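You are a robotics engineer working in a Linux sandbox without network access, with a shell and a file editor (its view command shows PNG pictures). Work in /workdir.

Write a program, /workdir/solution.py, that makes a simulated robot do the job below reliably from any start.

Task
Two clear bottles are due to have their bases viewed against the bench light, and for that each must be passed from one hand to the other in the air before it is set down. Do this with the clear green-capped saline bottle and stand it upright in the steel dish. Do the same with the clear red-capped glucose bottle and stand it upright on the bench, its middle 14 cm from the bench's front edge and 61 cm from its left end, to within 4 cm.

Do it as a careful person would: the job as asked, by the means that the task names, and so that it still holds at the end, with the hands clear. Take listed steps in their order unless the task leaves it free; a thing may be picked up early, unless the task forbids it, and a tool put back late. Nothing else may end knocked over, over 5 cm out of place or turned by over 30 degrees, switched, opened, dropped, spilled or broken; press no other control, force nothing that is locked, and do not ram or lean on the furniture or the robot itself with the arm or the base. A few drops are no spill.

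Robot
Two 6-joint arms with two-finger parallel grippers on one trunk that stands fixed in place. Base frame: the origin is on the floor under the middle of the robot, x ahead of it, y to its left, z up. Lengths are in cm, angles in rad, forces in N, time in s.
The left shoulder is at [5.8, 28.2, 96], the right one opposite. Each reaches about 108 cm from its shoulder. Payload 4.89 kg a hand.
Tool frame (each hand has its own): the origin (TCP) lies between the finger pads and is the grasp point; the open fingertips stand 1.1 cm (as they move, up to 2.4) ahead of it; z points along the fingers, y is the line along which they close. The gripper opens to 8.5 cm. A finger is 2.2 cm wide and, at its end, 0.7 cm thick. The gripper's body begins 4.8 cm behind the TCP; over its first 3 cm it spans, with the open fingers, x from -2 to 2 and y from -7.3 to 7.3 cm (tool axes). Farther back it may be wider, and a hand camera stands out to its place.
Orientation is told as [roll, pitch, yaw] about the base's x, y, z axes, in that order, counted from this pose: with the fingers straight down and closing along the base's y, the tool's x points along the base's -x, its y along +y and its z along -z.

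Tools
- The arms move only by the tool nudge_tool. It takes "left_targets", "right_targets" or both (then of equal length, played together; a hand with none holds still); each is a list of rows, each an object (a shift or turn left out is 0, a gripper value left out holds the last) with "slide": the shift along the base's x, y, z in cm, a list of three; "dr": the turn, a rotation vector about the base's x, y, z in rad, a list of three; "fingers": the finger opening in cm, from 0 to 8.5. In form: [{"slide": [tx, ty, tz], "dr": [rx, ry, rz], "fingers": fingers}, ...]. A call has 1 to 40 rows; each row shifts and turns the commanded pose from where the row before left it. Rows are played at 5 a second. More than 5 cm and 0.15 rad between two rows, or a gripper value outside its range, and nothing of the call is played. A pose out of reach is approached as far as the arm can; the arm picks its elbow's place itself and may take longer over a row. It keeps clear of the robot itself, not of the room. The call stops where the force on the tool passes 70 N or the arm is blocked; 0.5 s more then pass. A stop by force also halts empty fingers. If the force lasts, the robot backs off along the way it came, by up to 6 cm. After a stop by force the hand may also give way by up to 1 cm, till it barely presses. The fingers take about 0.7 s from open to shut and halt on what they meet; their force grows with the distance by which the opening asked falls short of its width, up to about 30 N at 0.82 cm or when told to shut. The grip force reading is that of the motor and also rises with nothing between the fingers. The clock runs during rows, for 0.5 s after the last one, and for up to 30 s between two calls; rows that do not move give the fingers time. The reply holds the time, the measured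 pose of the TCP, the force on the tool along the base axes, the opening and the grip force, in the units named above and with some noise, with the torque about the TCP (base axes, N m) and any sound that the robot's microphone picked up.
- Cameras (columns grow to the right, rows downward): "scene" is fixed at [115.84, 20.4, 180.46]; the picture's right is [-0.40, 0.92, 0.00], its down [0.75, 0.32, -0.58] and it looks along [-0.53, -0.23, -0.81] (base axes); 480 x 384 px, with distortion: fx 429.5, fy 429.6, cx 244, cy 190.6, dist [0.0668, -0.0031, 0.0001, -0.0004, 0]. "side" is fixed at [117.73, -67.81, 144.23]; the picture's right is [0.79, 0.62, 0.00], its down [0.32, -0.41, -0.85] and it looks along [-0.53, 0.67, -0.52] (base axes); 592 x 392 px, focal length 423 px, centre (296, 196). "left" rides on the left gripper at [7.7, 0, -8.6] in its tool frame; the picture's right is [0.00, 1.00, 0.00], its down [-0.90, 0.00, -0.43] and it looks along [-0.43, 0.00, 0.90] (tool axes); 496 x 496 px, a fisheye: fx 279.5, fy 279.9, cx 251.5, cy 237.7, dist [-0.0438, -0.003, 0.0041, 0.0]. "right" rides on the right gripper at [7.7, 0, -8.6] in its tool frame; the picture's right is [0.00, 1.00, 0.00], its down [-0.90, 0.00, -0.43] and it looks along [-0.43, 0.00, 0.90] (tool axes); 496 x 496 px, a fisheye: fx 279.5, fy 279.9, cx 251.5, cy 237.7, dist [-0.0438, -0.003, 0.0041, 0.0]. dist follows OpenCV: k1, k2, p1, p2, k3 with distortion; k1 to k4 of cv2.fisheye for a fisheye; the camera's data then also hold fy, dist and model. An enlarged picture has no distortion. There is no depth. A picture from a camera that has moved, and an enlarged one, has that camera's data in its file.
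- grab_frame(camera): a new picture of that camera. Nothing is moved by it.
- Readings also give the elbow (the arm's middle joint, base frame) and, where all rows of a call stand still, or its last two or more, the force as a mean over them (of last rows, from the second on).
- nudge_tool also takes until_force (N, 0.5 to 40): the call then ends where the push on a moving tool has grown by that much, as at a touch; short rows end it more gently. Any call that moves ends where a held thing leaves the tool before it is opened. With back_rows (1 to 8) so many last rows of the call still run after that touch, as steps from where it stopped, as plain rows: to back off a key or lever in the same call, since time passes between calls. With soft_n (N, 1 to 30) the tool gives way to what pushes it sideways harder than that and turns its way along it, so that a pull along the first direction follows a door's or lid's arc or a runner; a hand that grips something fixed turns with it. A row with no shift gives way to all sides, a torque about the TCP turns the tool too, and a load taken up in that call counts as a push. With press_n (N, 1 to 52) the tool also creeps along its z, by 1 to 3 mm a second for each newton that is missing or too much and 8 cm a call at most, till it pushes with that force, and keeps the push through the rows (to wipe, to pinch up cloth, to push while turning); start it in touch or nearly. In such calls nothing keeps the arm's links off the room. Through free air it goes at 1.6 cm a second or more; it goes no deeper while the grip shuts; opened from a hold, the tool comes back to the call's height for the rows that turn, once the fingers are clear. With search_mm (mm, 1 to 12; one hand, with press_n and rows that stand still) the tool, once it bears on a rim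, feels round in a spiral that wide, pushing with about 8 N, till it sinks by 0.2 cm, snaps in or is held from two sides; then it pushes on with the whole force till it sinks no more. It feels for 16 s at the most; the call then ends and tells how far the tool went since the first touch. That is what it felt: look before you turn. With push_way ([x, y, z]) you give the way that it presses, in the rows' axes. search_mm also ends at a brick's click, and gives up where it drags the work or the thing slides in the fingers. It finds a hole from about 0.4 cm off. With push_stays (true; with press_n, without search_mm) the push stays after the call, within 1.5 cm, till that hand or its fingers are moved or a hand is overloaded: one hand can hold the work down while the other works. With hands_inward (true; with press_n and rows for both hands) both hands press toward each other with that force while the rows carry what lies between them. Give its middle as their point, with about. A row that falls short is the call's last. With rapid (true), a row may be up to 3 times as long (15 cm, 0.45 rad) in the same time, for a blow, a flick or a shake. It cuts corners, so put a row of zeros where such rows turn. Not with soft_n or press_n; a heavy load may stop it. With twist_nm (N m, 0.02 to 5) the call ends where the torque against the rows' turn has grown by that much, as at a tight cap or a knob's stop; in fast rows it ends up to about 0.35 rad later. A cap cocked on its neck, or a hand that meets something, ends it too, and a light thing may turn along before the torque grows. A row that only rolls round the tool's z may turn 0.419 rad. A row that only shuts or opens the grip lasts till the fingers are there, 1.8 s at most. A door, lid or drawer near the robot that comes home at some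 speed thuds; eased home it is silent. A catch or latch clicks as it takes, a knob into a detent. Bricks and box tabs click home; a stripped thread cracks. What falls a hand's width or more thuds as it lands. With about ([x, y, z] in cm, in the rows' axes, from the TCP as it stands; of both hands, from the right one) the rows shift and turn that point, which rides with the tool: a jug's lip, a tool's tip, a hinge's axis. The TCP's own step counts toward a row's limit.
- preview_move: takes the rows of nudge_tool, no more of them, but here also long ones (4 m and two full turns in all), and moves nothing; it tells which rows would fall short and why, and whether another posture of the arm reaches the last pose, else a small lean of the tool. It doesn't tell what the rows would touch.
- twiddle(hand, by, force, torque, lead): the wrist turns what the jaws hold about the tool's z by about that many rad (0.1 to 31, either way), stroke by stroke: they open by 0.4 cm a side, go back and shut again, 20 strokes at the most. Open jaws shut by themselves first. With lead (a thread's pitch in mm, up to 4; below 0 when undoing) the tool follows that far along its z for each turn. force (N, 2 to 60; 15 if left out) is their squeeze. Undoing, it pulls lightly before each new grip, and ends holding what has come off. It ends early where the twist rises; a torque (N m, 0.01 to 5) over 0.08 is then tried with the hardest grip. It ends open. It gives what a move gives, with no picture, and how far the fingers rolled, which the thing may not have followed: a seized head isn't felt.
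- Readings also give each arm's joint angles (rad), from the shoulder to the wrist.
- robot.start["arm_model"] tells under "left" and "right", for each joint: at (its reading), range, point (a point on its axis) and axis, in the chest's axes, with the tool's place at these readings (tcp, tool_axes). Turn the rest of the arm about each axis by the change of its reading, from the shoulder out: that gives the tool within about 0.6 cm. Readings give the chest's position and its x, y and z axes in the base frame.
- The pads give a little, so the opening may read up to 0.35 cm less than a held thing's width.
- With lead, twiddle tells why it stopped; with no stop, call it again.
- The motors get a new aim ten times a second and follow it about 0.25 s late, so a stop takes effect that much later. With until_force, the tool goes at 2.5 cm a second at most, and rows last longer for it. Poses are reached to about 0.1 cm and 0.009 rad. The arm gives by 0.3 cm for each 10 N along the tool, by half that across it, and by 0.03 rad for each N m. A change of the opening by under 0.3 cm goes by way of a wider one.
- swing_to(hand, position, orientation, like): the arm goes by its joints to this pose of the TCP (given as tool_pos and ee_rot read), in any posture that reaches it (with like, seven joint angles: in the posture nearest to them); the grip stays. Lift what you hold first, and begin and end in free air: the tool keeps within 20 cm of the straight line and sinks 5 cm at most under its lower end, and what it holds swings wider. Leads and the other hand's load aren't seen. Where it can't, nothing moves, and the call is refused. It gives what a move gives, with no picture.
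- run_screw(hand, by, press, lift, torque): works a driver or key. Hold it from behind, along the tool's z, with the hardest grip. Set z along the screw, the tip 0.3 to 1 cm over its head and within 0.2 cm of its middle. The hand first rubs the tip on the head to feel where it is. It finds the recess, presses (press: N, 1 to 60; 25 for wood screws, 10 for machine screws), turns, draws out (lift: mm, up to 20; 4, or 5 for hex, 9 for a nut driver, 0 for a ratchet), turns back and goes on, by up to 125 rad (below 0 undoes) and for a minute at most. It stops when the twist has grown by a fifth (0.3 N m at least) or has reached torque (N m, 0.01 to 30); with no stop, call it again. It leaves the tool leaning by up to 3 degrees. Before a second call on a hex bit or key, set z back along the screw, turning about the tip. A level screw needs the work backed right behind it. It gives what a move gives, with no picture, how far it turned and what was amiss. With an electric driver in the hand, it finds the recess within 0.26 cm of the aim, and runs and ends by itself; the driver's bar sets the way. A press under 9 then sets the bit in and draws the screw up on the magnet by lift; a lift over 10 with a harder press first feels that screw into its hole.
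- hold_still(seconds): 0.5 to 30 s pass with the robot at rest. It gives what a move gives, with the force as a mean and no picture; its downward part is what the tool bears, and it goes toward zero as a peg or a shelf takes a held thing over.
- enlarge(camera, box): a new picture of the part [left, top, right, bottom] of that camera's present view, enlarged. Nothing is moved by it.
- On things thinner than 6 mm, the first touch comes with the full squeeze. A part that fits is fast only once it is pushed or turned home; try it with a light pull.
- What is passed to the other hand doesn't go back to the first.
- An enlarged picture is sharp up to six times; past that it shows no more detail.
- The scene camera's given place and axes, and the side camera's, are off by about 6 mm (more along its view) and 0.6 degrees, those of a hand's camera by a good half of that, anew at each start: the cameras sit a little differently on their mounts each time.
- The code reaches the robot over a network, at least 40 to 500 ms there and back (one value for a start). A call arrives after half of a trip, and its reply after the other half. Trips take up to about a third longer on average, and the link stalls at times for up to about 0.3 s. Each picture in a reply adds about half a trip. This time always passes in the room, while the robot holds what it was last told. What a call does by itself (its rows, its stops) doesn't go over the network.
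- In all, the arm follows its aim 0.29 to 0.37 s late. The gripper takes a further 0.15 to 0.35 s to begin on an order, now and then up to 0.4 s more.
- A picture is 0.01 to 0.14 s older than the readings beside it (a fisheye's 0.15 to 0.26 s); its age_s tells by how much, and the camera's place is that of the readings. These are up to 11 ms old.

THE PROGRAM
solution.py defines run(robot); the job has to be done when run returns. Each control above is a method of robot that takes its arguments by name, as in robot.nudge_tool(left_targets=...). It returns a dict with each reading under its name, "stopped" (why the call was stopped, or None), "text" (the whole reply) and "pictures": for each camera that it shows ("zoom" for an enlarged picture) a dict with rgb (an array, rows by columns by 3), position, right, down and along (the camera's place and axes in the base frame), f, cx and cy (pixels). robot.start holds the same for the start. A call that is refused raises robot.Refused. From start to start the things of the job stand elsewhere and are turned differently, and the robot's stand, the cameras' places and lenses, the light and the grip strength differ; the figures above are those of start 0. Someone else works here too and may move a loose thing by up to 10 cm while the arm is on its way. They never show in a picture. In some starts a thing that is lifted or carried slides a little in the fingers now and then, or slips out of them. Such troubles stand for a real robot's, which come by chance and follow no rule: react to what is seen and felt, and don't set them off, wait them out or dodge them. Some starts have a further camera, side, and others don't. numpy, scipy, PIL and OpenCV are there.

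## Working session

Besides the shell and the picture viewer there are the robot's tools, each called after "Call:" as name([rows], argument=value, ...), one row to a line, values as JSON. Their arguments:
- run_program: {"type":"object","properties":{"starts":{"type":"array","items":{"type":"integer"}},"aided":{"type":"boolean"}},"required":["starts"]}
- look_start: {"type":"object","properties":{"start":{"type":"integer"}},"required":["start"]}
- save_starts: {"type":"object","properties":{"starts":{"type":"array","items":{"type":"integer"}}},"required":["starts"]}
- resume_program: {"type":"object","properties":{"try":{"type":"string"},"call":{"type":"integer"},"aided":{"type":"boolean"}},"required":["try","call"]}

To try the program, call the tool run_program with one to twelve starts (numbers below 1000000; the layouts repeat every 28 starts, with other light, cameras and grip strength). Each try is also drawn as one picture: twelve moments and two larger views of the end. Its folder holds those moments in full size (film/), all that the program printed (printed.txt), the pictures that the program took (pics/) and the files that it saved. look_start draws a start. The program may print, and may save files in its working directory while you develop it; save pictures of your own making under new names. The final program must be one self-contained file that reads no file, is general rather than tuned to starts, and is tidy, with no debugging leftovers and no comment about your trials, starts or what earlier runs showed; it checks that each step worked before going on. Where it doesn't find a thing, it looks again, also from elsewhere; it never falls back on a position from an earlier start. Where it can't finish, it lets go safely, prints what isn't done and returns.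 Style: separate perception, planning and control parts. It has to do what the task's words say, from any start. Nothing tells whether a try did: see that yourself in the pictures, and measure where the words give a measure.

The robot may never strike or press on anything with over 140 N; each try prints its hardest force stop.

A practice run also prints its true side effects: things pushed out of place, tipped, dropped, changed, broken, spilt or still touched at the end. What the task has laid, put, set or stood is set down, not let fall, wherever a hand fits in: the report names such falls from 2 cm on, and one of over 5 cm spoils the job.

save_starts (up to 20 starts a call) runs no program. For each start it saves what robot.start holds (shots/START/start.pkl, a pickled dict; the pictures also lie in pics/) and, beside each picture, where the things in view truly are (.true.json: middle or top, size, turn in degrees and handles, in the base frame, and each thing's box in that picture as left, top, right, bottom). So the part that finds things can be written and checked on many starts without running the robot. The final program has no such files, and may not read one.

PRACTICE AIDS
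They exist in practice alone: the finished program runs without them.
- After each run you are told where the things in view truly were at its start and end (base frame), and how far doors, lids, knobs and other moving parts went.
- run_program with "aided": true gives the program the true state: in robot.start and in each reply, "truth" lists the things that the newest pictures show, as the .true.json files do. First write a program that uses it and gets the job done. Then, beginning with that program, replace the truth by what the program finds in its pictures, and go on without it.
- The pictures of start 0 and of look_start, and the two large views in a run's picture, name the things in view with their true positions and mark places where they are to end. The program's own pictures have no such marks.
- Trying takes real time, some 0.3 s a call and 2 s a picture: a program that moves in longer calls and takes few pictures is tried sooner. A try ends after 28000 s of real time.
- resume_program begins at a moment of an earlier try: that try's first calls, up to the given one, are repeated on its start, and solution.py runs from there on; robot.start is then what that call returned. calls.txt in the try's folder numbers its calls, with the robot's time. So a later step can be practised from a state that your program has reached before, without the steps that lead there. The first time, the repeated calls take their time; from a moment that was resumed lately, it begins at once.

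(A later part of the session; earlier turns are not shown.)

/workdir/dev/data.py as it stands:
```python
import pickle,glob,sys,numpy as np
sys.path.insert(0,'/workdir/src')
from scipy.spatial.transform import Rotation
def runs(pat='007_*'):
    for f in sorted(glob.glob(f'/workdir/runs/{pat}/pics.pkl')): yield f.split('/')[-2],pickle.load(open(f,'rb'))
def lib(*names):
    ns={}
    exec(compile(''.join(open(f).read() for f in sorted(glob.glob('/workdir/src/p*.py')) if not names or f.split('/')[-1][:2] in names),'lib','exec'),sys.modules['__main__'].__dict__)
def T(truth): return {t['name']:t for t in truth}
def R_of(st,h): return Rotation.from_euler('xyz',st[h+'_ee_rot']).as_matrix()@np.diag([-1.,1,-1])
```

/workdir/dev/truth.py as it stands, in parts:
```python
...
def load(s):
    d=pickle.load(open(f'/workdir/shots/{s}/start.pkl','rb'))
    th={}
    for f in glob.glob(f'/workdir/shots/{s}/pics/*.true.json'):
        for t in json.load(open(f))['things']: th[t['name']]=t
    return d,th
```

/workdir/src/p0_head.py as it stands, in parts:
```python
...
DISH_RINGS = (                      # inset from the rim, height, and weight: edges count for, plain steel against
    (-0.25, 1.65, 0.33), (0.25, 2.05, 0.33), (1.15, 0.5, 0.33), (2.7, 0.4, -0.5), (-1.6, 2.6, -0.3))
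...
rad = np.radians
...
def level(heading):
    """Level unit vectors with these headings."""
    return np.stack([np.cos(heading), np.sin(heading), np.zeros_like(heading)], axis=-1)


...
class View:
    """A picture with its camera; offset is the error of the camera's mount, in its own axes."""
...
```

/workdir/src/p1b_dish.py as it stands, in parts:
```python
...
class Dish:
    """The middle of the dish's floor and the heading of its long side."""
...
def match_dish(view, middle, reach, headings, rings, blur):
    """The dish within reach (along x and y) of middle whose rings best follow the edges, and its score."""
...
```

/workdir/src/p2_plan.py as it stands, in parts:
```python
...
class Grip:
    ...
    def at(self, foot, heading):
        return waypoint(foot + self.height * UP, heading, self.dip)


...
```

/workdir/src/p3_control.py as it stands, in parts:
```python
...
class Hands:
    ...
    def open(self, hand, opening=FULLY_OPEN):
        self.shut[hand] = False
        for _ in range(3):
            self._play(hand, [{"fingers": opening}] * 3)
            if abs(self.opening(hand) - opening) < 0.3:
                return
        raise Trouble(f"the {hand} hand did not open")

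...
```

```bash
cd /workdir; cat >> dev/data.py <<'E'
def shots(run):
    """(call index, where, camera, picture dict with rgb, readings, truth) of a run; and its log"""
    import cv2,json
    L=pickle.load(open(f'/workdir/runs/{run}/log.pkl','rb'));out=[];st=L['start'];th=T(st.get('truth',[]))
    for i,(name,k,where,o) in enumerate(L['log'],1):
        if 'left_tool_pos' in o: st=o
        th={**th,**T(o.get('truth',[]))}
        if name=='grab_frame':
            c=k['camera'];f=f'/workdir/runs/{run}/pics/{i:03d}_{c}.png'
            im=cv2.imread(f)
            if im is None: continue
            out.append((i,where,c,{**o['pictures'][c],'rgb':im[...,::-1].copy()},st,th))
    return out,L
E
cat > /tmp/d1.py <<'E'
import sys,glob,os
sys.path.insert(0,'/workdir/dev')
from data import *
lib('p0','p1')
np.set_printoptions(precision=1,suppress=True,linewidth=200)
for f in sorted(glob.glob('/workdir/runs/00[89]*/log.pkl')):
    run_=f.split('/')[-2]; S,L=shots(run_)
    if L['dish'] is None: continue
    old=None; line=''
    for i,where,c,p,st,th in S:
        if 'dish_has_moved' not in where: continue
        v=View(p,L['offsets'][c]); tr=np.array(th['steel dish']['centre']); old=Dish(*L['dish'])
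        rough,_=match_dish(v,old.at,(13,13),rad(np.arange(0,180,3.)),[(0.6,1.3,1.0)],2.0)
        d,s=match_dish(v,rough.at,(3,3),rough.heading+rad(np.arange(-4,4.1)),DISH_RINGS,0.8)
        loc=lambda at:match_dish(v,at,(1.1,1.1),old.heading+rad(np.arange(-2,2.1,2)),DISH_RINGS,0.8)[1]
        line+=f" |{c[:2]} {s:.2f} e{np.linalg.norm(d.at[:2]-tr[:2]):.1f} o{loc(old.at):.2f} m{max(loc(old.at+3.5*level(np.array(a))) for a in np.arange(0,6.2,1.047)):.2f}"
    print(run_[-7:],line)
E
python3 /tmp/d1.py | head -30
```

```text
_start0 
_start9 
start15 
start17 
start19  |le 0.18 e8.1 o0.04 m0.07
start20 
start22 
start23 
start24 
start27 
start28 [ WARN:0@0.104] global loadsave.cpp:275 findDecoder imread_('/workdir/runs/008_start0/pics/004_left.png'): can't open/read file: check file path/integrity
[ WARN:0@0.104] global loadsave.cpp:275 findDecoder imread_('/workdir/runs/008_start0/pics/006_left.png'): can't open/read file: check file path/integrity
[ WARN:0@0.104] global loadsave.cpp:275 findDecoder imread_('/workdir/runs/008_start0/pics/009_left.png'): can't open/read file: check file path/integrity
[ WARN:0@0.104] global loadsave.cpp:275 findDecoder imread_('/workdir/runs/008_start0/pics/010_right.png'): can't open/read file: check file path/integrity
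[ WARN:0@0.104] global loadsave.cpp:275 findDecoder imread_('/workdir/runs/008_start0/pics/011_scene.png'): can't open/read file: check file path/integrity
[ WARN:0@0.104] global loadsave.cpp:275 findDecoder imread_('/workdir/runs/008_start0/pics/012_right.png'): can't open/read file: check file path/integrity
[ WARN:0@0.104] global loadsave.cpp:275 findDecoder imread_('/workdir/runs/008_start0/pics/013_left.png'): can't open/read file: check file path/integrity
[ WARN:0@0.104] global loadsave.cpp:275 findDecoder imread_('/workdir/runs/008_start0/pics/014_side.png'): can't open/read file: check file path/integrity
[ WARN:0@0.104] global loadsave.cpp:275 findDecoder imread_('/workdir/runs/008_start0/pics/015_scene.png'): can't open/read file: check file path/integrity
[ WARN:0@0.104] global loadsave.cpp:275 findDecoder imread_('/workdir/runs/008_start0/pics/016_right.png'): can't open/read file: check file path/integrity
[ WARN:0@0.104] global loadsave.cpp:275 findDecoder imread_('/workdir/runs/008_start0/pics/017_left.png'): can't open/read file: check file path/integrity
[ WARN:0@0.104] global loadsave.cpp:275 findDecoder imread_('/workdir/runs/008_start0/pics/018_side.png'): can't open/read file: check file path/integrity
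[ WARN:0@0.104] global loadsave.cpp:275 findDecoder imread_('/workdir/runs/008_start0/pics/019_scene.png'): can't open/read file: check file path/integrity
[ WARN:0@0.104] global loadsave.cpp:275 findDecoder imread_('/workdir/runs/008_start0/pics/020_right.png'): can't open/read file: check file path/integrity
[ WARN:0@0.104] global loadsave.cpp:275 findDecoder imread_('/workdir/runs/008_start0/pics/021_left.png'): can't open/read file: check file path/integrity
[ WARN:0@0.104] global loadsave.cpp:275 findDecoder imread_('/workdir/runs/008_start0/pics/022_side.png'): can't open/read file: check file path/integrity
[ WARN:0@0.117] global loadsave.cpp:275 findDecoder imread_('/workdir/runs/008_start0/pics/026_left.png'): can't open/read file: check file path/integrity
[ WARN:0@0.117] global loadsave.cpp:275 findDecoder imread_('/workdir/runs/008_start0/pics/028_left.png'): can't open/read file: check file path/integrity
[ WARN:0@0.139] global loadsave.cpp:275 findDecoder imread_('/workdir/runs/008_start0/pics/034_left.png'): can't open/read file: check file path/integrity
[ WARN:0@0.152] global loadsave.cpp:275 findDecoder imread_('/workdir/runs/008_start0/pics/038_right.png'): can't open/read file: check file path/integrity
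[ WARN:0@0.163] global loadsave.cpp:275 findDecoder imread_('/workdir/runs/008_start0/pics/041_scene.png'): can't open/read file: check file path/integrity
[ WARN:0@0.164] global loadsave.cpp:275 findDecoder imread_('/workdir/runs/008_start0/pics/042_right.png'): can't open/read file: check file path/integrity
[ WARN:0@0.164] global loadsave.cpp:275 findDecoder imread_('/workdir/runs/008_start0/pics/043_left.png'): can't open/read file: check file path/integrity
[ WARN:0@0.164] global loadsave.cpp:275 findDecoder imread_('/workdir/runs/008_start0/pics/044_side.png'): can't open/read file: check file path/integrity
[ WARN:0@0.175] global loadsave.cpp:275 findDecoder imread_('/workdir/runs/008_start0/pics/047_right.png'): can't open/read file: check file path/integrity
[ WARN:0@0.175] global loadsave.cpp:275 findDecoder imread_('/workdir/runs/008_start0/pics/049_right.png'): can't open/read file: check file path/integrity
[ WARN:0@0.188] global loadsave.cpp:275 findDecoder imread_('/workdir/runs/008_start0/pics/054_scene.png'): can't open/read file: check file path/integrity
[ WARN:0@0.188] global loadsave.cpp:275 findDecoder imread_('/workdir/runs/008_start0/pics/055_side.png'): can't open/read file: check file path/integrity
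[ WARN:0@0.188] global loadsave.cpp:275 findDecoder imread_('/workdir/runs/008_start0/pics/056_left.png'): can't open/read file: check file path/integrity
[ WARN:0@0.201] global loadsave.cpp:275 findDecoder imread_('/workdir/runs/008_start0/pics/059_scene.png'): can't open/read file: check file path/integrity
[ WARN:0@0.201] global loadsave.cpp:275 findDecoder imread_('/workdir/runs/008_start0/pics/060_side.png'): can't open/read file: check file path/integrity
[ WARN:0@0.201] global loadsave.cpp:275 findDecoder imread_('/workdir/runs/008_start0/pics/061_left.png'): can't open/read file: check file path/integrity
[ WARN:0@0.213] global loadsave.cpp:275 findDecoder imread_('/workdir/runs/008_start0/pics/069_scene.png'): can't open/read file: check file path/integrity
[ WARN:0@0.213] global loadsave.cpp:275 findDecoder imread_('/workdir/runs/008_start0/pics/070_right.png'): can't open/read file: check file path/integrity
[ WARN:0@0.213] global loadsave.cpp:275 findDecoder imread_('/workdir/runs/008_start0/pics/071_left.png'): can't open/read file: check file path/integrity
[ WARN:0@0.213] global loadsave.cpp:275 findDecoder imread_('/workdir/runs/008_start0/pics/072_side.png'): can't open/read file: check file path/integrity
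[ WARN:0@0.213] global loadsave.cpp:275 findDecoder imread_('/workdir/runs/008_start0/pics/073_scene.png'): can't open/read file: check file path/integrity
[ WARN:0@0.213] global loadsave.cpp:275 findDecoder imread_('/workdir/runs/008_start0/pics/074_right.png'): can't open/read file: check file path/integrity
[ WARN:0@0.213] global loadsave.cpp:275 findDecoder imread_('/workdir/runs/008_start0/pics/075_left.png'): can't open/read file: check file path/integrity
[ WARN:0@0.213] global loadsave.cpp:275 findDecoder imread_('/workdir/runs/008_start0/pics/076_side.png'): can't open/read file: check file path/integrity
[ WARN:0@0.213] global loadsave.cpp:275 findDecoder imread_('/workdir/runs/008_start0/pics/077_scene.png'): can't open/read file: check file path/integrity
[ WARN:0@0.213] global loadsave.cpp:275 findDecoder imread_('/workdir/runs/008_start0/pics/078_right.png'): can't open/read file: check file path/integrity
[ WARN:0@0.213] global loadsave.cpp:275 findDecoder imread_('/workdir/runs/008_start0/pics/079_left.png'): can't open/read file: check file path/integrity
[ WARN:0@0.213] global loadsave.cpp:275 findDecoder imread_('/workdir/runs/008_start0/pics/080_side.png'): can't open/read file: check file path/integrity
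[ WARN:0@0.214] global loadsave.cpp:275 findDecoder imread_('/workdir/runs/008_start0/pics/082_right.png'): can't open/read file: check file path/integrity
[ WARN:0@0.226] global loadsave.cpp:275 findDecoder imread_('/workdir/runs/008_start0/pics/086_right.png'): can't open/read file: check file path/integrity
[ WARN:0@0.238] global loadsave.cpp:275 findDecoder imread_('/workdir/runs/008_start0/pics/090_right.png'): can't open/read file: check file path/integrity
[ WARN:0@0.251] global loadsave.cpp:275 findDecoder imread_('/workdir/runs/008_start0/pics/095_left.png'): can't open/read file: check file path/integrity
[ WARN:0@0.263] global loadsave.cpp:275 findDecoder imread_('/workdir/runs/008_start0/pics/098_right.png'): can't open/read file: check file path/integrity
[ WARN:0@0.263] global loadsave.cpp:275 findDecoder imread_('/workdir/runs/008_start0/pics/099_scene.png'): can't open/read file: check file path/integrity
[ WARN:0@0.263] global loadsave.cpp:275 findDecoder imread_('/workdir/runs/008_start0/pics/100_right.png'): can't open/read file: check file path/integrity
[ WARN:0@0.263] global loadsave.cpp:275 findDecoder imread_('/workdir/runs/008_start0/pics/101_left.png'): can't open/read file: check file path/integrity
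[ WARN:0@0.263] global loadsave.cpp:275 findDecoder imread_('/workdir/runs/008_start0/pics/102_side.png'): can't open/read file: check file path/integrity
[ WARN:0@0.263] global loadsave.cpp:275 findDecoder imread_('/workdir/runs/008_start0/pics/103_left.png'): can't open/read file: check file path/integrity
[ WARN:0@0.263] global loadsave.cpp:275 findDecoder imread_('/workdir/runs/008_start0/pics/105_left.png'): can't open/read file: check file path/integrity
[ WARN:0@0.263] global loadsave.cpp:275 findDecoder imread_('/workdir/runs/008_start0/pics/107_left.png'): can't open/read file: check file path/integrity
[ WARN:0@0.263] global loadsave.cpp:275 findDecoder imread_('/workdir/runs/008_start0/pics/111_left.png'): can't open/read file: check file path/integrity
[ WARN:0@0.263] global loadsave.cpp:275 findDecoder imread_('/workdir/runs/008_start0/pics/113_left.png'): can't open/read file: check file path/integrity
[ WARN:0@0.263] global loadsave.cpp:275 findDecoder imread_('/workdir/runs/008_start0/pics/115_left.png'): can't open/read file: check file path/integrity
[ WARN:0@0.263] global loadsave.cpp:275 findDecoder imread_('/workdir/runs/008_start0/pics/121_scene.png'): can't open/read file: check file path/integrity
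[ WARN:0@0.263] global loadsave.cpp:275 findDecoder imread_('/workdir/runs/008_start0/pics/122_right.png'): can't open/read file: check file path/integrity
[ WARN:0@0.276] global loadsave.cpp:275 findDecoder imread_('/workdir/runs/008_start0/pics/124_side.png'): can't open/read file: check file path/integrity
[ WARN:0@0.276] global loadsave.cpp:275 findDecoder imread_('/workdir/runs/008_start0/pics/125_scene.png'): can't open/read file: check file path/integrity
[ WARN:0@0.276] global loadsave.cpp:275 findDecoder imread_('/workdir/runs/008_start0/pics/126_right.png'): can't open/read file: check file path/integrity
[ WARN:0@0.276] global loadsave.cpp:275 findDecoder imread_('/workdir/runs/008_start0/pics/127_left.png'): can't open/read file: check file path/integrity
[ WARN:0@0.276] global loadsave.cpp:275 findDecoder imread_('/workdir/runs/008_start0/pics/128_side.png'): can't open/read file: check file path/integrity
[ WARN:0@0.276] global loadsave.cpp:275 findDecoder imread_('/workdir/runs/008_start0/pics/129_scene.png'): can't open/read file: check file path/integrity
[ WARN:0@0.276] global loadsave.cpp:275 findDecoder imread_('/workdir/runs/008_start0/pics/130_right.png'): can't open/read file: check file path/integrity
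[ WARN:0@0.276] global loadsave.cpp:275 findDecoder imread_('/workdir/runs/008_start0/pics/131_left.png'): can't open/read file: check file path/integrity
[ WARN:0@0.276] global loadsave.cpp:275 findDecoder imread_('/workdir/runs/008_start0/pics/132_side.png'): can't open/read file: check file path/integrity
[ WARN:0@0.276] global loadsave.cpp:275 findDecoder imread_('/workdir/runs/008_start0/pics/133_scene.png'): can't open/read file: check file path/integrity
[ WARN:0@0.276] global loadsave.cpp:275 findDecoder imread_('/workdir/runs/008_start0/pics/134_right.png'): can't open/read file: check file path/integrity
[ WARN:0@0.288] global loadsave.cpp:275 findDecoder imread_('/workdir/runs/008_start0/pics/136_side.png'): can't open/read file: check file path/integrity
[ WARN:0@0.294] global loadsave.cpp:275 findDecoder imread_('/workdir/runs/008_start9/pics/004_left.png'): can't open/read file: check file path/integrity
[ WARN:0@0.305] global loadsave.cpp:275 findDecoder imread_('/workdir/runs/008_start9/pics/009_left.png'): can't open/read file: check file path/integrity
[ WARN:0@0.305] global loadsave.cpp:275 findDecoder imread_('/workdir/runs/008_start9/pics/010_right.png'): can't open/read file: check file path/integrity
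[ WARN:0@0.305] global loadsave.cpp:275 findDecoder imread_('/workdir/runs/008_start9/pics/011_scene.png'): can't open/read file: check file path/integrity
[ WARN:0@0.305] global loadsave.cpp:275 findDecoder imread_('/workdir/runs/008_start9/pics/012_right.png'): can't open/read file: check file path/integrity
[ WARN:0@0.305] global loadsave.cpp:275 findDecoder imread_('/workdir/runs/008_start9/pics/013_left.png'): can't open/read file: check file path/integrity
[ WARN:0@0.305] global loadsave.cpp:275 findDecoder imread_('/workdir/runs/008_start9/pics/014_side.png'): can't open/read file: check file path/integrity
[ WARN:0@0.305] global loadsave.cpp:275 findDecoder imread_('/workdir/runs/008_start9/pics/015_scene.png'): can't open/read file: check file path/integrity
[ WARN:0@0.306] global loadsave.cpp:275 findDecoder imread_('/workdir/runs/008_start9/pics/016_right.png'): can't open/read file: check file path/integrity
[ WARN:0@0.306] global loadsave.cpp:275 findDecoder imread_('/workdir/runs/008_start9/pics/017_left.png'): can't open/read file: check file path/integrity
[ WARN:0@0.306] global loadsave.cpp:275 findDecoder imread_('/workdir/runs/008_start9/pics/018_side.png'): can't open/read file: check file path/integrity
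[ WARN:0@0.306] global loadsave.cpp:275 findDecoder imread_('/workdir/runs/008_start9/pics/019_scene.png'): can't open/read file: check file path/integrity
[ WARN:0@0.306] global loadsave.cpp:275 findDecoder imread_('/workdir/runs/008_start9/pics/020_right.png'): can't open/read file: check file path/integrity
[ WARN:0@0.306] global loadsave.cpp:275 findDecoder imread_('/workdir/runs/008_start9/pics/021_left.png'): can't open/read file: check file path/integrity
[ WARN:0@0.306] global loadsave.cpp:275 findDecoder imread_('/workdir/runs/008_start9/pics/022_side.png'): can't open/read file: check file path/integrity
[ WARN:0@0.317] global loadsave.cpp:275 findDecoder imread_('/workdir/runs/008_start9/pics/026_left.png'): can't open/read file: check file path/integrity
[ WARN:0@0.318] global loadsave.cpp:275 findDecoder imread_('/workdir/runs/008_start9/pics/028_left.png'): can't open/read file: check file path/integrity
[ WARN:0@0.341] global loadsave.cpp:275 findDecoder imread_('/workdir/runs/008_start9/pics/034_left.png'): can't open/read file: check file path/integrity
[ WARN:0@0.342] global loadsave.cpp:275 findDecoder imread_('/workdir/runs/008_start9/pics/038_left.png'): can't open/read file: check file path/integrity
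[ WARN:0@0.342] global loadsave.cpp:275 findDecoder imread_('/workdir/runs/008_start9/pics/039_right.png'): can't open/read file: check file path/integrity
[ WARN:0@0.342] global loadsave.cpp:275 findDecoder imread_('/workdir/runs/008_start9/pics/041_left.png'): can't open/read file: check file path/integrity
[ WARN:0@0.342] global loadsave.cpp:275 findDecoder imread_('/workdir/runs/008_start9/pics/042_scene.png'): can't open/read file: check file path/integrity
[ WARN:0@0.342] global loadsave.cpp:275 findDecoder imread_('/workdir/runs/008_start9/pics/043_right.png'): can't open/read file: check file path/integrity
[ WARN:0@0.342] global loadsave.cpp:275 findDecoder imread_('/workdir/runs/008_start9/pics/044_left.png'): can't open/read file: check file path/integrity
< truncated lines 98-739 >
...ns/009_start28/pics/044_right.png'): can't open/read file: check file path/integrity
[ WARN:0@2.163] global loadsave.cpp:275 findDecoder imread_('/workdir/runs/009_start28/pics/048_right.png'): can't open/read file: check file path/integrity
[ WARN:0@2.163] global loadsave.cpp:275 findDecoder imread_('/workdir/runs/009_start28/pics/049_scene.png'): can't open/read file: check file path/integrity
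[ WARN:0@2.163] global loadsave.cpp:275 findDecoder imread_('/workdir/runs/009_start28/pics/050_side.png'): can't open/read file: check file path/integrity
[ WARN:0@2.163] global loadsave.cpp:275 findDecoder imread_('/workdir/runs/009_start28/pics/051_left.png'): can't open/read file: check file path/integrity
[ WARN:0@2.163] global loadsave.cpp:275 findDecoder imread_('/workdir/runs/009_start28/pics/053_right.png'): can't open/read file: check file path/integrity
[ WARN:0@2.163] global loadsave.cpp:275 findDecoder imread_('/workdir/runs/009_start28/pics/054_scene.png'): can't open/read file: check file path/integrity
[ WARN:0@2.163] global loadsave.cpp:275 findDecoder imread_('/workdir/runs/009_start28/pics/055_side.png'): can't open/read file: check file path/integrity
[ WARN:0@2.163] global loadsave.cpp:275 findDecoder imread_('/workdir/runs/009_start28/pics/056_left.png'): can't open/read file: check file path/integrity
[ WARN:0@2.163] global loadsave.cpp:275 findDecoder imread_('/workdir/runs/009_start28/pics/058_right.png'): can't open/read file: check file path/integrity
[ WARN:0@2.163] global loadsave.cpp:275 findDecoder imread_('/workdir/runs/009_start28/pics/064_scene.png'): can't open/read file: check file path/integrity
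[ WARN:0@2.171] global loadsave.cpp:275 findDecoder imread_('/workdir/runs/009_start28/pics/066_left.png'): can't open/read file: check file path/integrity
[ WARN:0@2.179] global loadsave.cpp:275 findDecoder imread_('/workdir/runs/009_start28/pics/068_scene.png'): can't open/read file: check file path/integrity
[ WARN:0@2.179] global loadsave.cpp:275 findDecoder imread_('/workdir/runs/009_start28/pics/069_right.png'): can't open/read file: check file path/integrity
[ WARN:0@2.179] global loadsave.cpp:275 findDecoder imread_('/workdir/runs/009_start28/pics/070_left.png'): can't open/read file: check file path/integrity
[ WARN:0@2.179] global loadsave.cpp:275 findDecoder imread_('/workdir/runs/009_start28/pics/071_side.png'): can't open/read file: check file path/integrity
[ WARN:0@2.179] global loadsave.cpp:275 findDecoder imread_('/workdir/runs/009_start28/pics/072_scene.png'): can't open/read file: check file path/integrity
[ WARN:0@2.179] global loadsave.cpp:275 findDecoder imread_('/workdir/runs/009_start28/pics/073_right.png'): can't open/read file: check file path/integrity
[ WARN:0@2.179] global loadsave.cpp:275 findDecoder imread_('/workdir/runs/009_start28/pics/074_left.png'): can't open/read file: check file path/integrity
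[ WARN:0@2.179] global loadsave.cpp:275 findDecoder imread_('/workdir/runs/009_start28/pics/075_side.png'): can't open/read file: check file path/integrity
[ WARN:0@2.179] global loadsave.cpp:275 findDecoder imread_('/workdir/runs/009_start28/pics/077_right.png'): can't open/read file: check file path/integrity
[ WARN:0@2.179] global loadsave.cpp:275 findDecoder imread_('/workdir/runs/009_start28/pics/079_right.png'): can't open/read file: check file path/integrity
[ WARN:0@2.179] global loadsave.cpp:275 findDecoder imread_('/workdir/runs/009_start28/pics/081_right.png'): can't open/read file: check file path/integrity
[ WARN:0@2.179] global loadsave.cpp:275 findDecoder imread_('/workdir/runs/009_start28/pics/083_right.png'): can't open/read file: check file path/integrity
[ WARN:0@2.179] global loadsave.cpp:275 findDecoder imread_('/workdir/runs/009_start28/pics/085_right.png'): can't open/read file: check file path/integrity
[ WARN:0@2.179] global loadsave.cpp:275 findDecoder imread_('/workdir/runs/009_start28/pics/087_right.png'): can't open/read file: check file path/integrity
[ WARN:0@2.179] global loadsave.cpp:275 findDecoder imread_('/workdir/runs/009_start28/pics/090_left.png'): can't open/read file: check file path/integrity
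[ WARN:0@2.179] global loadsave.cpp:275 findDecoder imread_('/workdir/runs/009_start28/pics/091_right.png'): can't open/read file: check file path/integrity
[ WARN:0@2.179] global loadsave.cpp:275 findDecoder imread_('/workdir/runs/009_start28/pics/093_left.png'): can't open/read file: check file path/integrity
[ WARN:0@2.179] global loadsave.cpp:275 findDecoder imread_('/workdir/runs/009_start28/pics/096_left.png'): can't open/read file: check file path/integrity
[ WARN:0@2.179] global loadsave.cpp:275 findDecoder imread_('/workdir/runs/009_start28/pics/098_left.png'): can't open/read file: check file path/integrity
[ WARN:0@2.179] global loadsave.cpp:275 findDecoder imread_('/workdir/runs/009_start28/pics/102_left.png'): can't open/read file: check file path/integrity
[ WARN:0@2.179] global loadsave.cpp:275 findDecoder imread_('/workdir/runs/009_start28/pics/104_left.png'): can't open/read file: check file path/integrity
[ WARN:0@2.179] global loadsave.cpp:275 findDecoder imread_('/workdir/runs/009_start28/pics/106_left.png'): can't open/read file: check file path/integrity
[ WARN:0@2.179] global loadsave.cpp:275 findDecoder imread_('/workdir/runs/009_start28/pics/112_scene.png'): can't open/read file: check file path/integrity
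[ WARN:0@2.179] global loadsave.cpp:275 findDecoder imread_('/workdir/runs/009_start28/pics/113_right.png'): can't open/read file: check file path/integrity
[ WARN:0@2.180] global loadsave.cpp:275 findDecoder imread_('/workdir/runs/009_start28/pics/114_left.png'): can't open/read file: check file path/integrity
[ WARN:0@2.180] global loadsave.cpp:275 findDecoder imread_('/workdir/runs/009_start28/pics/115_side.png'): can't open/read file: check file path/integrity
[ WARN:0@2.180] global loadsave.cpp:275 findDecoder imread_('/workdir/runs/009_start28/pics/116_scene.png'): can't open/read file: check file path/integrity
[ WARN:0@2.180] global loadsave.cpp:275 findDecoder imread_('/workdir/runs/009_start28/pics/117_right.png'): can't open/read file: check file path/integrity
[ WARN:0@2.180] global loadsave.cpp:275 findDecoder imread_('/workdir/runs/009_start28/pics/118_left.png'): can't open/read file: check file path/integrity
[ WARN:0@2.180] global loadsave.cpp:275 findDecoder imread_('/workdir/runs/009_start28/pics/119_side.png'): can't open/read file: check file path/integrity
[ WARN:0@2.180] global loadsave.cpp:275 findDecoder imread_('/workdir/runs/009_start28/pics/120_scene.png'): can't open/read file: check file path/integrity
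[ WARN:0@2.180] global loadsave.cpp:275 findDecoder imread_('/workdir/runs/009_start28/pics/121_right.png'): can't open/read file: check file path/integrity
[ WARN:0@2.188] global loadsave.cpp:275 findDecoder imread_('/workdir/runs/009_start28/pics/123_side.png'): can't open/read file: check file path/integrity
[ WARN:0@2.188] global loadsave.cpp:275 findDecoder imread_('/workdir/runs/009_start28/pics/124_scene.png'): can't open/read file: check file path/integrity
[ WARN:0@2.188] global loadsave.cpp:275 findDecoder imread_('/workdir/runs/009_start28/pics/125_right.png'): can't open/read file: check file path/integrity
[ WARN:0@2.188] global loadsave.cpp:275 findDecoder imread_('/workdir/runs/009_start28/pics/126_left.png'): can't open/read file: check file path/integrity
[ WARN:0@2.188] global loadsave.cpp:275 findDecoder imread_('/workdir/runs/009_start28/pics/127_side.png'): can't open/read file: check file path/integrity
[ WARN:0@2.190] global loadsave.cpp:275 findDecoder imread_('/workdir/runs/009_start29/pics/004_left.png'): can't open/read file: check file path/integrity
[ WARN:0@2.197] global loadsave.cpp:275 findDecoder imread_('/workdir/runs/009_start29/pics/009_left.png'): can't open/read file: check file path/integrity
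[ WARN:0@2.197] global loadsave.cpp:275 findDecoder imread_('/workdir/runs/009_start29/pics/010_right.png'): can't open/read file: check file path/integrity
[ WARN:0@2.197] global loadsave.cpp:275 findDecoder imread_('/workdir/runs/009_start29/pics/011_scene.png'): can't open/read file: check file path/integrity
[ WARN:0@2.197] global loadsave.cpp:275 findDecoder imread_('/workdir/runs/009_start29/pics/012_right.png'): can't open/read file: check file path/integrity
[ WARN:0@2.197] global loadsave.cpp:275 findDecoder imread_('/workdir/runs/009_start29/pics/013_left.png'): can't open/read file: check file path/integrity
[ WARN:0@2.197] global loadsave.cpp:275 findDecoder imread_('/workdir/runs/009_start29/pics/014_side.png'): can't open/read file: check file path/integrity
[ WARN:0@2.197] global loadsave.cpp:275 findDecoder imread_('/workdir/runs/009_start29/pics/016_scene.png'): can't open/read file: check file path/integrity
[ WARN:0@2.197] global loadsave.cpp:275 findDecoder imread_('/workdir/runs/009_start29/pics/017_right.png'): can't open/read file: check file path/integrity
[ WARN:0@2.197] global loadsave.cpp:275 findDecoder imread_('/workdir/runs/009_start29/pics/018_left.png'): can't open/read file: check file path/integrity
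[ WARN:0@2.197] global loadsave.cpp:275 findDecoder imread_('/workdir/runs/009_start29/pics/019_side.png'): can't open/read file: check file path/integrity
[ WARN:0@2.197] global loadsave.cpp:275 findDecoder imread_('/workdir/runs/009_start29/pics/022_scene.png'): can't open/read file: check file path/integrity
[ WARN:0@2.197] global loadsave.cpp:275 findDecoder imread_('/workdir/runs/009_start29/pics/023_right.png'): can't open/read file: check file path/integrity
[ WARN:0@2.197] global loadsave.cpp:275 findDecoder imread_('/workdir/runs/009_start29/pics/024_left.png'): can't open/read file: check file path/integrity
[ WARN:0@2.197] global loadsave.cpp:275 findDecoder imread_('/workdir/runs/009_start29/pics/025_side.png'): can't open/read file: check file path/integrity
[ WARN:0@2.197] global loadsave.cpp:275 findDecoder imread_('/workdir/runs/009_start29/pics/028_scene.png'): can't open/read file: check file path/integrity
[ WARN:0@2.197] global loadsave.cpp:275 findDecoder imread_('/workdir/runs/009_start29/pics/029_right.png'): can't open/read file: check file path/integrity
[ WARN:0@2.197] global loadsave.cpp:275 findDecoder imread_('/workdir/runs/009_start29/pics/030_left.png'): can't open/read file: check file path/integrity
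[ WARN:0@2.197] global loadsave.cpp:275 findDecoder imread_('/workdir/runs/009_start29/pics/031_side.png'): can't open/read file: check file path/integrity
[ WARN:0@2.197] global loadsave.cpp:275 findDecoder imread_('/workdir/runs/009_start29/pics/034_scene.png'): can't open/read file: check file path/integrity
[ WARN:0@2.197] global loadsave.cpp:275 findDecoder imread_('/workdir/runs/009_start29/pics/035_right.png'): can't open/read file: check file path/integrity
[ WARN:0@2.197] global loadsave.cpp:275 findDecoder imread_('/workdir/runs/009_start29/pics/036_left.png'): can't open/read file: check file path/integrity
[ WARN:0@2.197] global loadsave.cpp:275 findDecoder imread_('/workdir/runs/009_start29/pics/037_side.png'): can't open/read file: check file path/integrity
[ WARN:0@2.199] global loadsave.cpp:275 findDecoder imread_('/workdir/runs/009_start30/pics/004_left.png'): can't open/read file: check file path/integrity
[ WARN:0@2.207] global loadsave.cpp:275 findDecoder imread_('/workdir/runs/009_start30/pics/009_left.png'): can't open/read file: check file path/integrity
[ WARN:0@2.207] global loadsave.cpp:275 findDecoder imread_('/workdir/runs/009_start30/pics/010_right.png'): can't open/read file: check file path/integrity
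[ WARN:0@2.207] global loadsave.cpp:275 findDecoder imread_('/workdir/runs/009_start30/pics/011_scene.png'): can't open/read file: check file path/integrity
[ WARN:0@2.207] global loadsave.cpp:275 findDecoder imread_('/workdir/runs/009_start30/pics/012_right.png'): can't open/read file: check file path/integrity
[ WARN:0@2.207] global loadsave.cpp:275 findDecoder imread_('/workdir/runs/009_start30/pics/013_left.png'): can't open/read file: check file path/integrity
[ WARN:0@2.207] global loadsave.cpp:275 findDecoder imread_('/workdir/runs/009_start30/pics/014_side.png'): can't open/read file: check file path/integrity
[ WARN:0@2.207] global loadsave.cpp:275 findDecoder imread_('/workdir/runs/009_start30/pics/015_scene.png'): can't open/read file: check file path/integrity
[ WARN:0@2.207] global loadsave.cpp:275 findDecoder imread_('/workdir/runs/009_start30/pics/016_right.png'): can't open/read file: check file path/integrity
[ WARN:0@2.207] global loadsave.cpp:275 findDecoder imread_('/workdir/runs/009_start30/pics/017_left.png'): can't open/read file: check file path/integrity
[ WARN:0@2.207] global loadsave.cpp:275 findDecoder imread_('/workdir/runs/009_start30/pics/018_side.png'): can't open/read file: check file path/integrity
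[ WARN:0@2.207] global loadsave.cpp:275 findDecoder imread_('/workdir/runs/009_start30/pics/020_scene.png'): can't open/read file: check file path/integrity
[ WARN:0@2.207] global loadsave.cpp:275 findDecoder imread_('/workdir/runs/009_start30/pics/021_right.png'): can't open/read file: check file path/integrity
[ WARN:0@2.207] global loadsave.cpp:275 findDecoder imread_('/workdir/runs/009_start30/pics/022_left.png'): can't open/read file: check file path/integrity
[ WARN:0@2.207] global loadsave.cpp:275 findDecoder imread_('/workdir/runs/009_start30/pics/023_side.png'): can't open/read file: check file path/integrity
[ WARN:0@2.207] global loadsave.cpp:275 findDecoder imread_('/workdir/runs/009_start30/pics/026_scene.png'): can't open/read file: check file path/integrity
[ WARN:0@2.207] global loadsave.cpp:275 findDecoder imread_('/workdir/runs/009_start30/pics/027_right.png'): can't open/read file: check file path/integrity
[ WARN:0@2.207] global loadsave.cpp:275 findDecoder imread_('/workdir/runs/009_start30/pics/028_left.png'): can't open/read file: check file path/integrity
[ WARN:0@2.207] global loadsave.cpp:275 findDecoder imread_('/workdir/runs/009_start30/pics/029_side.png'): can't open/read file: check file path/integrity
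[ WARN:0@2.207] global loadsave.cpp:275 findDecoder imread_('/workdir/runs/009_start30/pics/032_scene.png'): can't open/read file: check file path/integrity
[ WARN:0@2.207] global loadsave.cpp:275 findDecoder imread_('/workdir/runs/009_start30/pics/033_right.png'): can't open/read file: check file path/integrity
[ WARN:0@2.207] global loadsave.cpp:275 findDecoder imread_('/workdir/runs/009_start30/pics/034_left.png'): can't open/read file: check file path/integrity
[ WARN:0@2.207] global loadsave.cpp:275 findDecoder imread_('/workdir/runs/009_start30/pics/035_side.png'): can't open/read file: check file path/integrity
```

```bash
cd /workdir; head -12 runs/009_start17/calls.txt | cut -c1-100; ls runs/009_start17/pics/*.png | wc -l; python3 - <<'E' 2>&1 | head
import pickle
L=pickle.load(open('runs/009_start17/log.pkl','rb'))
print(sum(n=='grab_frame' for n,k,w,o in L['log']),len(L['log']))
print([(i,n[:4],list(o.get('pictures',{}))) for i,(n,k,w,o) in enumerate(L['log'][:12],1)])
E
ls runs/009_start17/pics/*.png | head -12 | xargs -n1 basename | tr '\n' ' '
```

```text
1 2.3 s nudge_tool
2 6.8 s swing_to
3 12.4 s nudge_tool
4 12.6 s grab_frame
5 15.4 s nudge_tool
6 15.6 s grab_frame
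7 18.2 s nudge_tool
8 18.4 s grab_frame
9 22.5 s nudge_tool
10 22.7 s grab_frame
11 28.1 s nudge_tool
12 31.5 s swing_to
84
80 130
[(1, 'nudg', []), (2, 'swin', []), (3, 'nudg', []), (4, 'grab', ['left']), (5, 'nudg', []), (6, 'grab', ['left']), (7, 'nudg', []), (8, 'grab', ['left']), (9, 'nudg', []), (10, 'grab', ['left']), (11, 'nudg', []), (12, 'swin', [])]
000_left.png 000_right.png 000_scene.png 000_side.png 006_left.png 008_left.png 011_left.png 013_left.png 017_left.png 018_right.png 019_scene.png 020_right.png 
```

```bash
cd /workdir; python3 - <<'E'
s=open('dev/data.py').read()
s=s.replace("th=T(st.get('truth',[]))\n","th=T(st.get('truth',[]))\n    files=iter([f for f in sorted(glob.glob(f'/workdir/runs/{run}/pics/*.png')) if '/000_' not in f])\n")
s=s.replace("f=f'/workdir/runs/{run}/pics/{i:03d}_{c}.png'","f=next(files);assert c in f.split('/')[-1]")
open('dev/data.py','w').write(s)
E
python3 /tmp/d1.py 2>&1| cut -c1-260 | head -14
```

```text
_start0  |sc 0.68 e0.6 o0.66 m0.40 |si 0.60 e0.3 o0.61 m0.43 |le 0.30 e0.2 o0.29 m0.18 |sc 0.57 e0.8 o0.55 m0.39 |si 0.54 e0.3 o0.53 m0.37 |le 0.37 e0.2 o0.35 m0.19
_start9  |sc 0.74 e0.6 o0.74 m0.39 |si 0.23 e1.0 o0.20 m0.20 |le 0.46 e0.3 o0.45 m0.27 |sc 0.71 e0.6 o0.68 m0.39 |si 0.30 e1.0 o0.28 m0.21 |le 0.43 e0.3 o0.43 m0.26
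start15  |sc 0.63 e0.9 o0.63 m0.35 |si 0.36 e3.8 o0.35 m0.32 |le 0.45 e0.4 o0.44 m0.32 |sc 0.51 e0.9 o0.51 m0.25 |si 0.34 e0.2 o0.36 m0.29 |le 0.42 e0.4 o0.42 m0.32
start17  |sc 0.31 e0.9 o0.30 m0.28 |si 0.50 e1.6 o0.50 m0.38 |le 0.40 e0.6 o0.42 m0.26 |sc 0.45 e0.8 o0.46 m0.29 |si 0.40 e1.9 o0.45 m0.36 |le 0.43 e0.8 o0.41 m0.26
start19  |sc 0.65 e0.6 o0.64 m0.42 |si 0.63 e0.5 o0.62 m0.45 |le 0.11 e2.9 o0.08 m0.13 |sc 0.43 e0.8 o0.45 m0.37 |si 0.59 e0.6 o0.59 m0.46 |le 0.15 e2.1 o0.25 m0.18
start20  |sc 0.62 e1.0 o0.62 m0.50 |si 0.31 e0.6 o0.34 m0.21 |le 0.32 e1.2 o0.33 m0.30 |sc 0.64 e0.7 o0.64 m0.47 |si 0.28 e6.9 o0.29 m0.21 |le 0.39 e1.0 o0.38 m0.32
start22  |sc 0.82 e1.2 o0.81 m0.52 |si 0.47 e1.8 o0.39 m0.47 |le 0.26 e6.2 o0.29 m0.26 |sc 0.76 e1.2 o0.75 m0.47 |si 0.47 e0.9 o0.35 m0.45 |le 0.30 e6.4 o0.25 m0.29
start23  |sc 0.50 e0.6 o0.48 m0.22 |si 0.65 e0.1 o0.64 m0.42 |le 0.31 e0.9 o0.26 m0.25 |sc 0.63 e0.7 o0.62 m0.27 |si 0.66 e0.2 o0.67 m0.45 |le 0.33 e0.7 o0.32 m0.24
start24  |sc 0.73 e0.5 o0.73 m0.36 |si 0.46 e1.6 o0.46 m0.52 |le 0.33 e1.8 o0.29 m0.27 |sc 0.61 e0.3 o0.60 m0.38 |si 0.37 e1.6 o0.37 m0.47 |le 0.38 e1.8 o0.33 m0.32
start27  |sc 0.29 e0.7 o0.25 m0.23 |si 0.51 e0.4 o0.51 m0.41 |le 0.32 e0.2 o0.31 m0.18 |sc 0.42 e1.6 o0.40 m0.29 |si 0.48 e0.2 o0.50 m0.37 |le 0.46 e0.5 o0.47 m0.27
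start28  |sc 0.66 e0.6 o0.65 m0.31 |si 0.46 e2.6 o0.33 m0.46 |le 0.29 e0.7 o0.28 m0.18 |sc 0.59 e0.5 o0.58 m0.32 |si 0.44 e2.3 o0.35 m0.44 |le 0.37 e0.7 o0.37 m0.22
```

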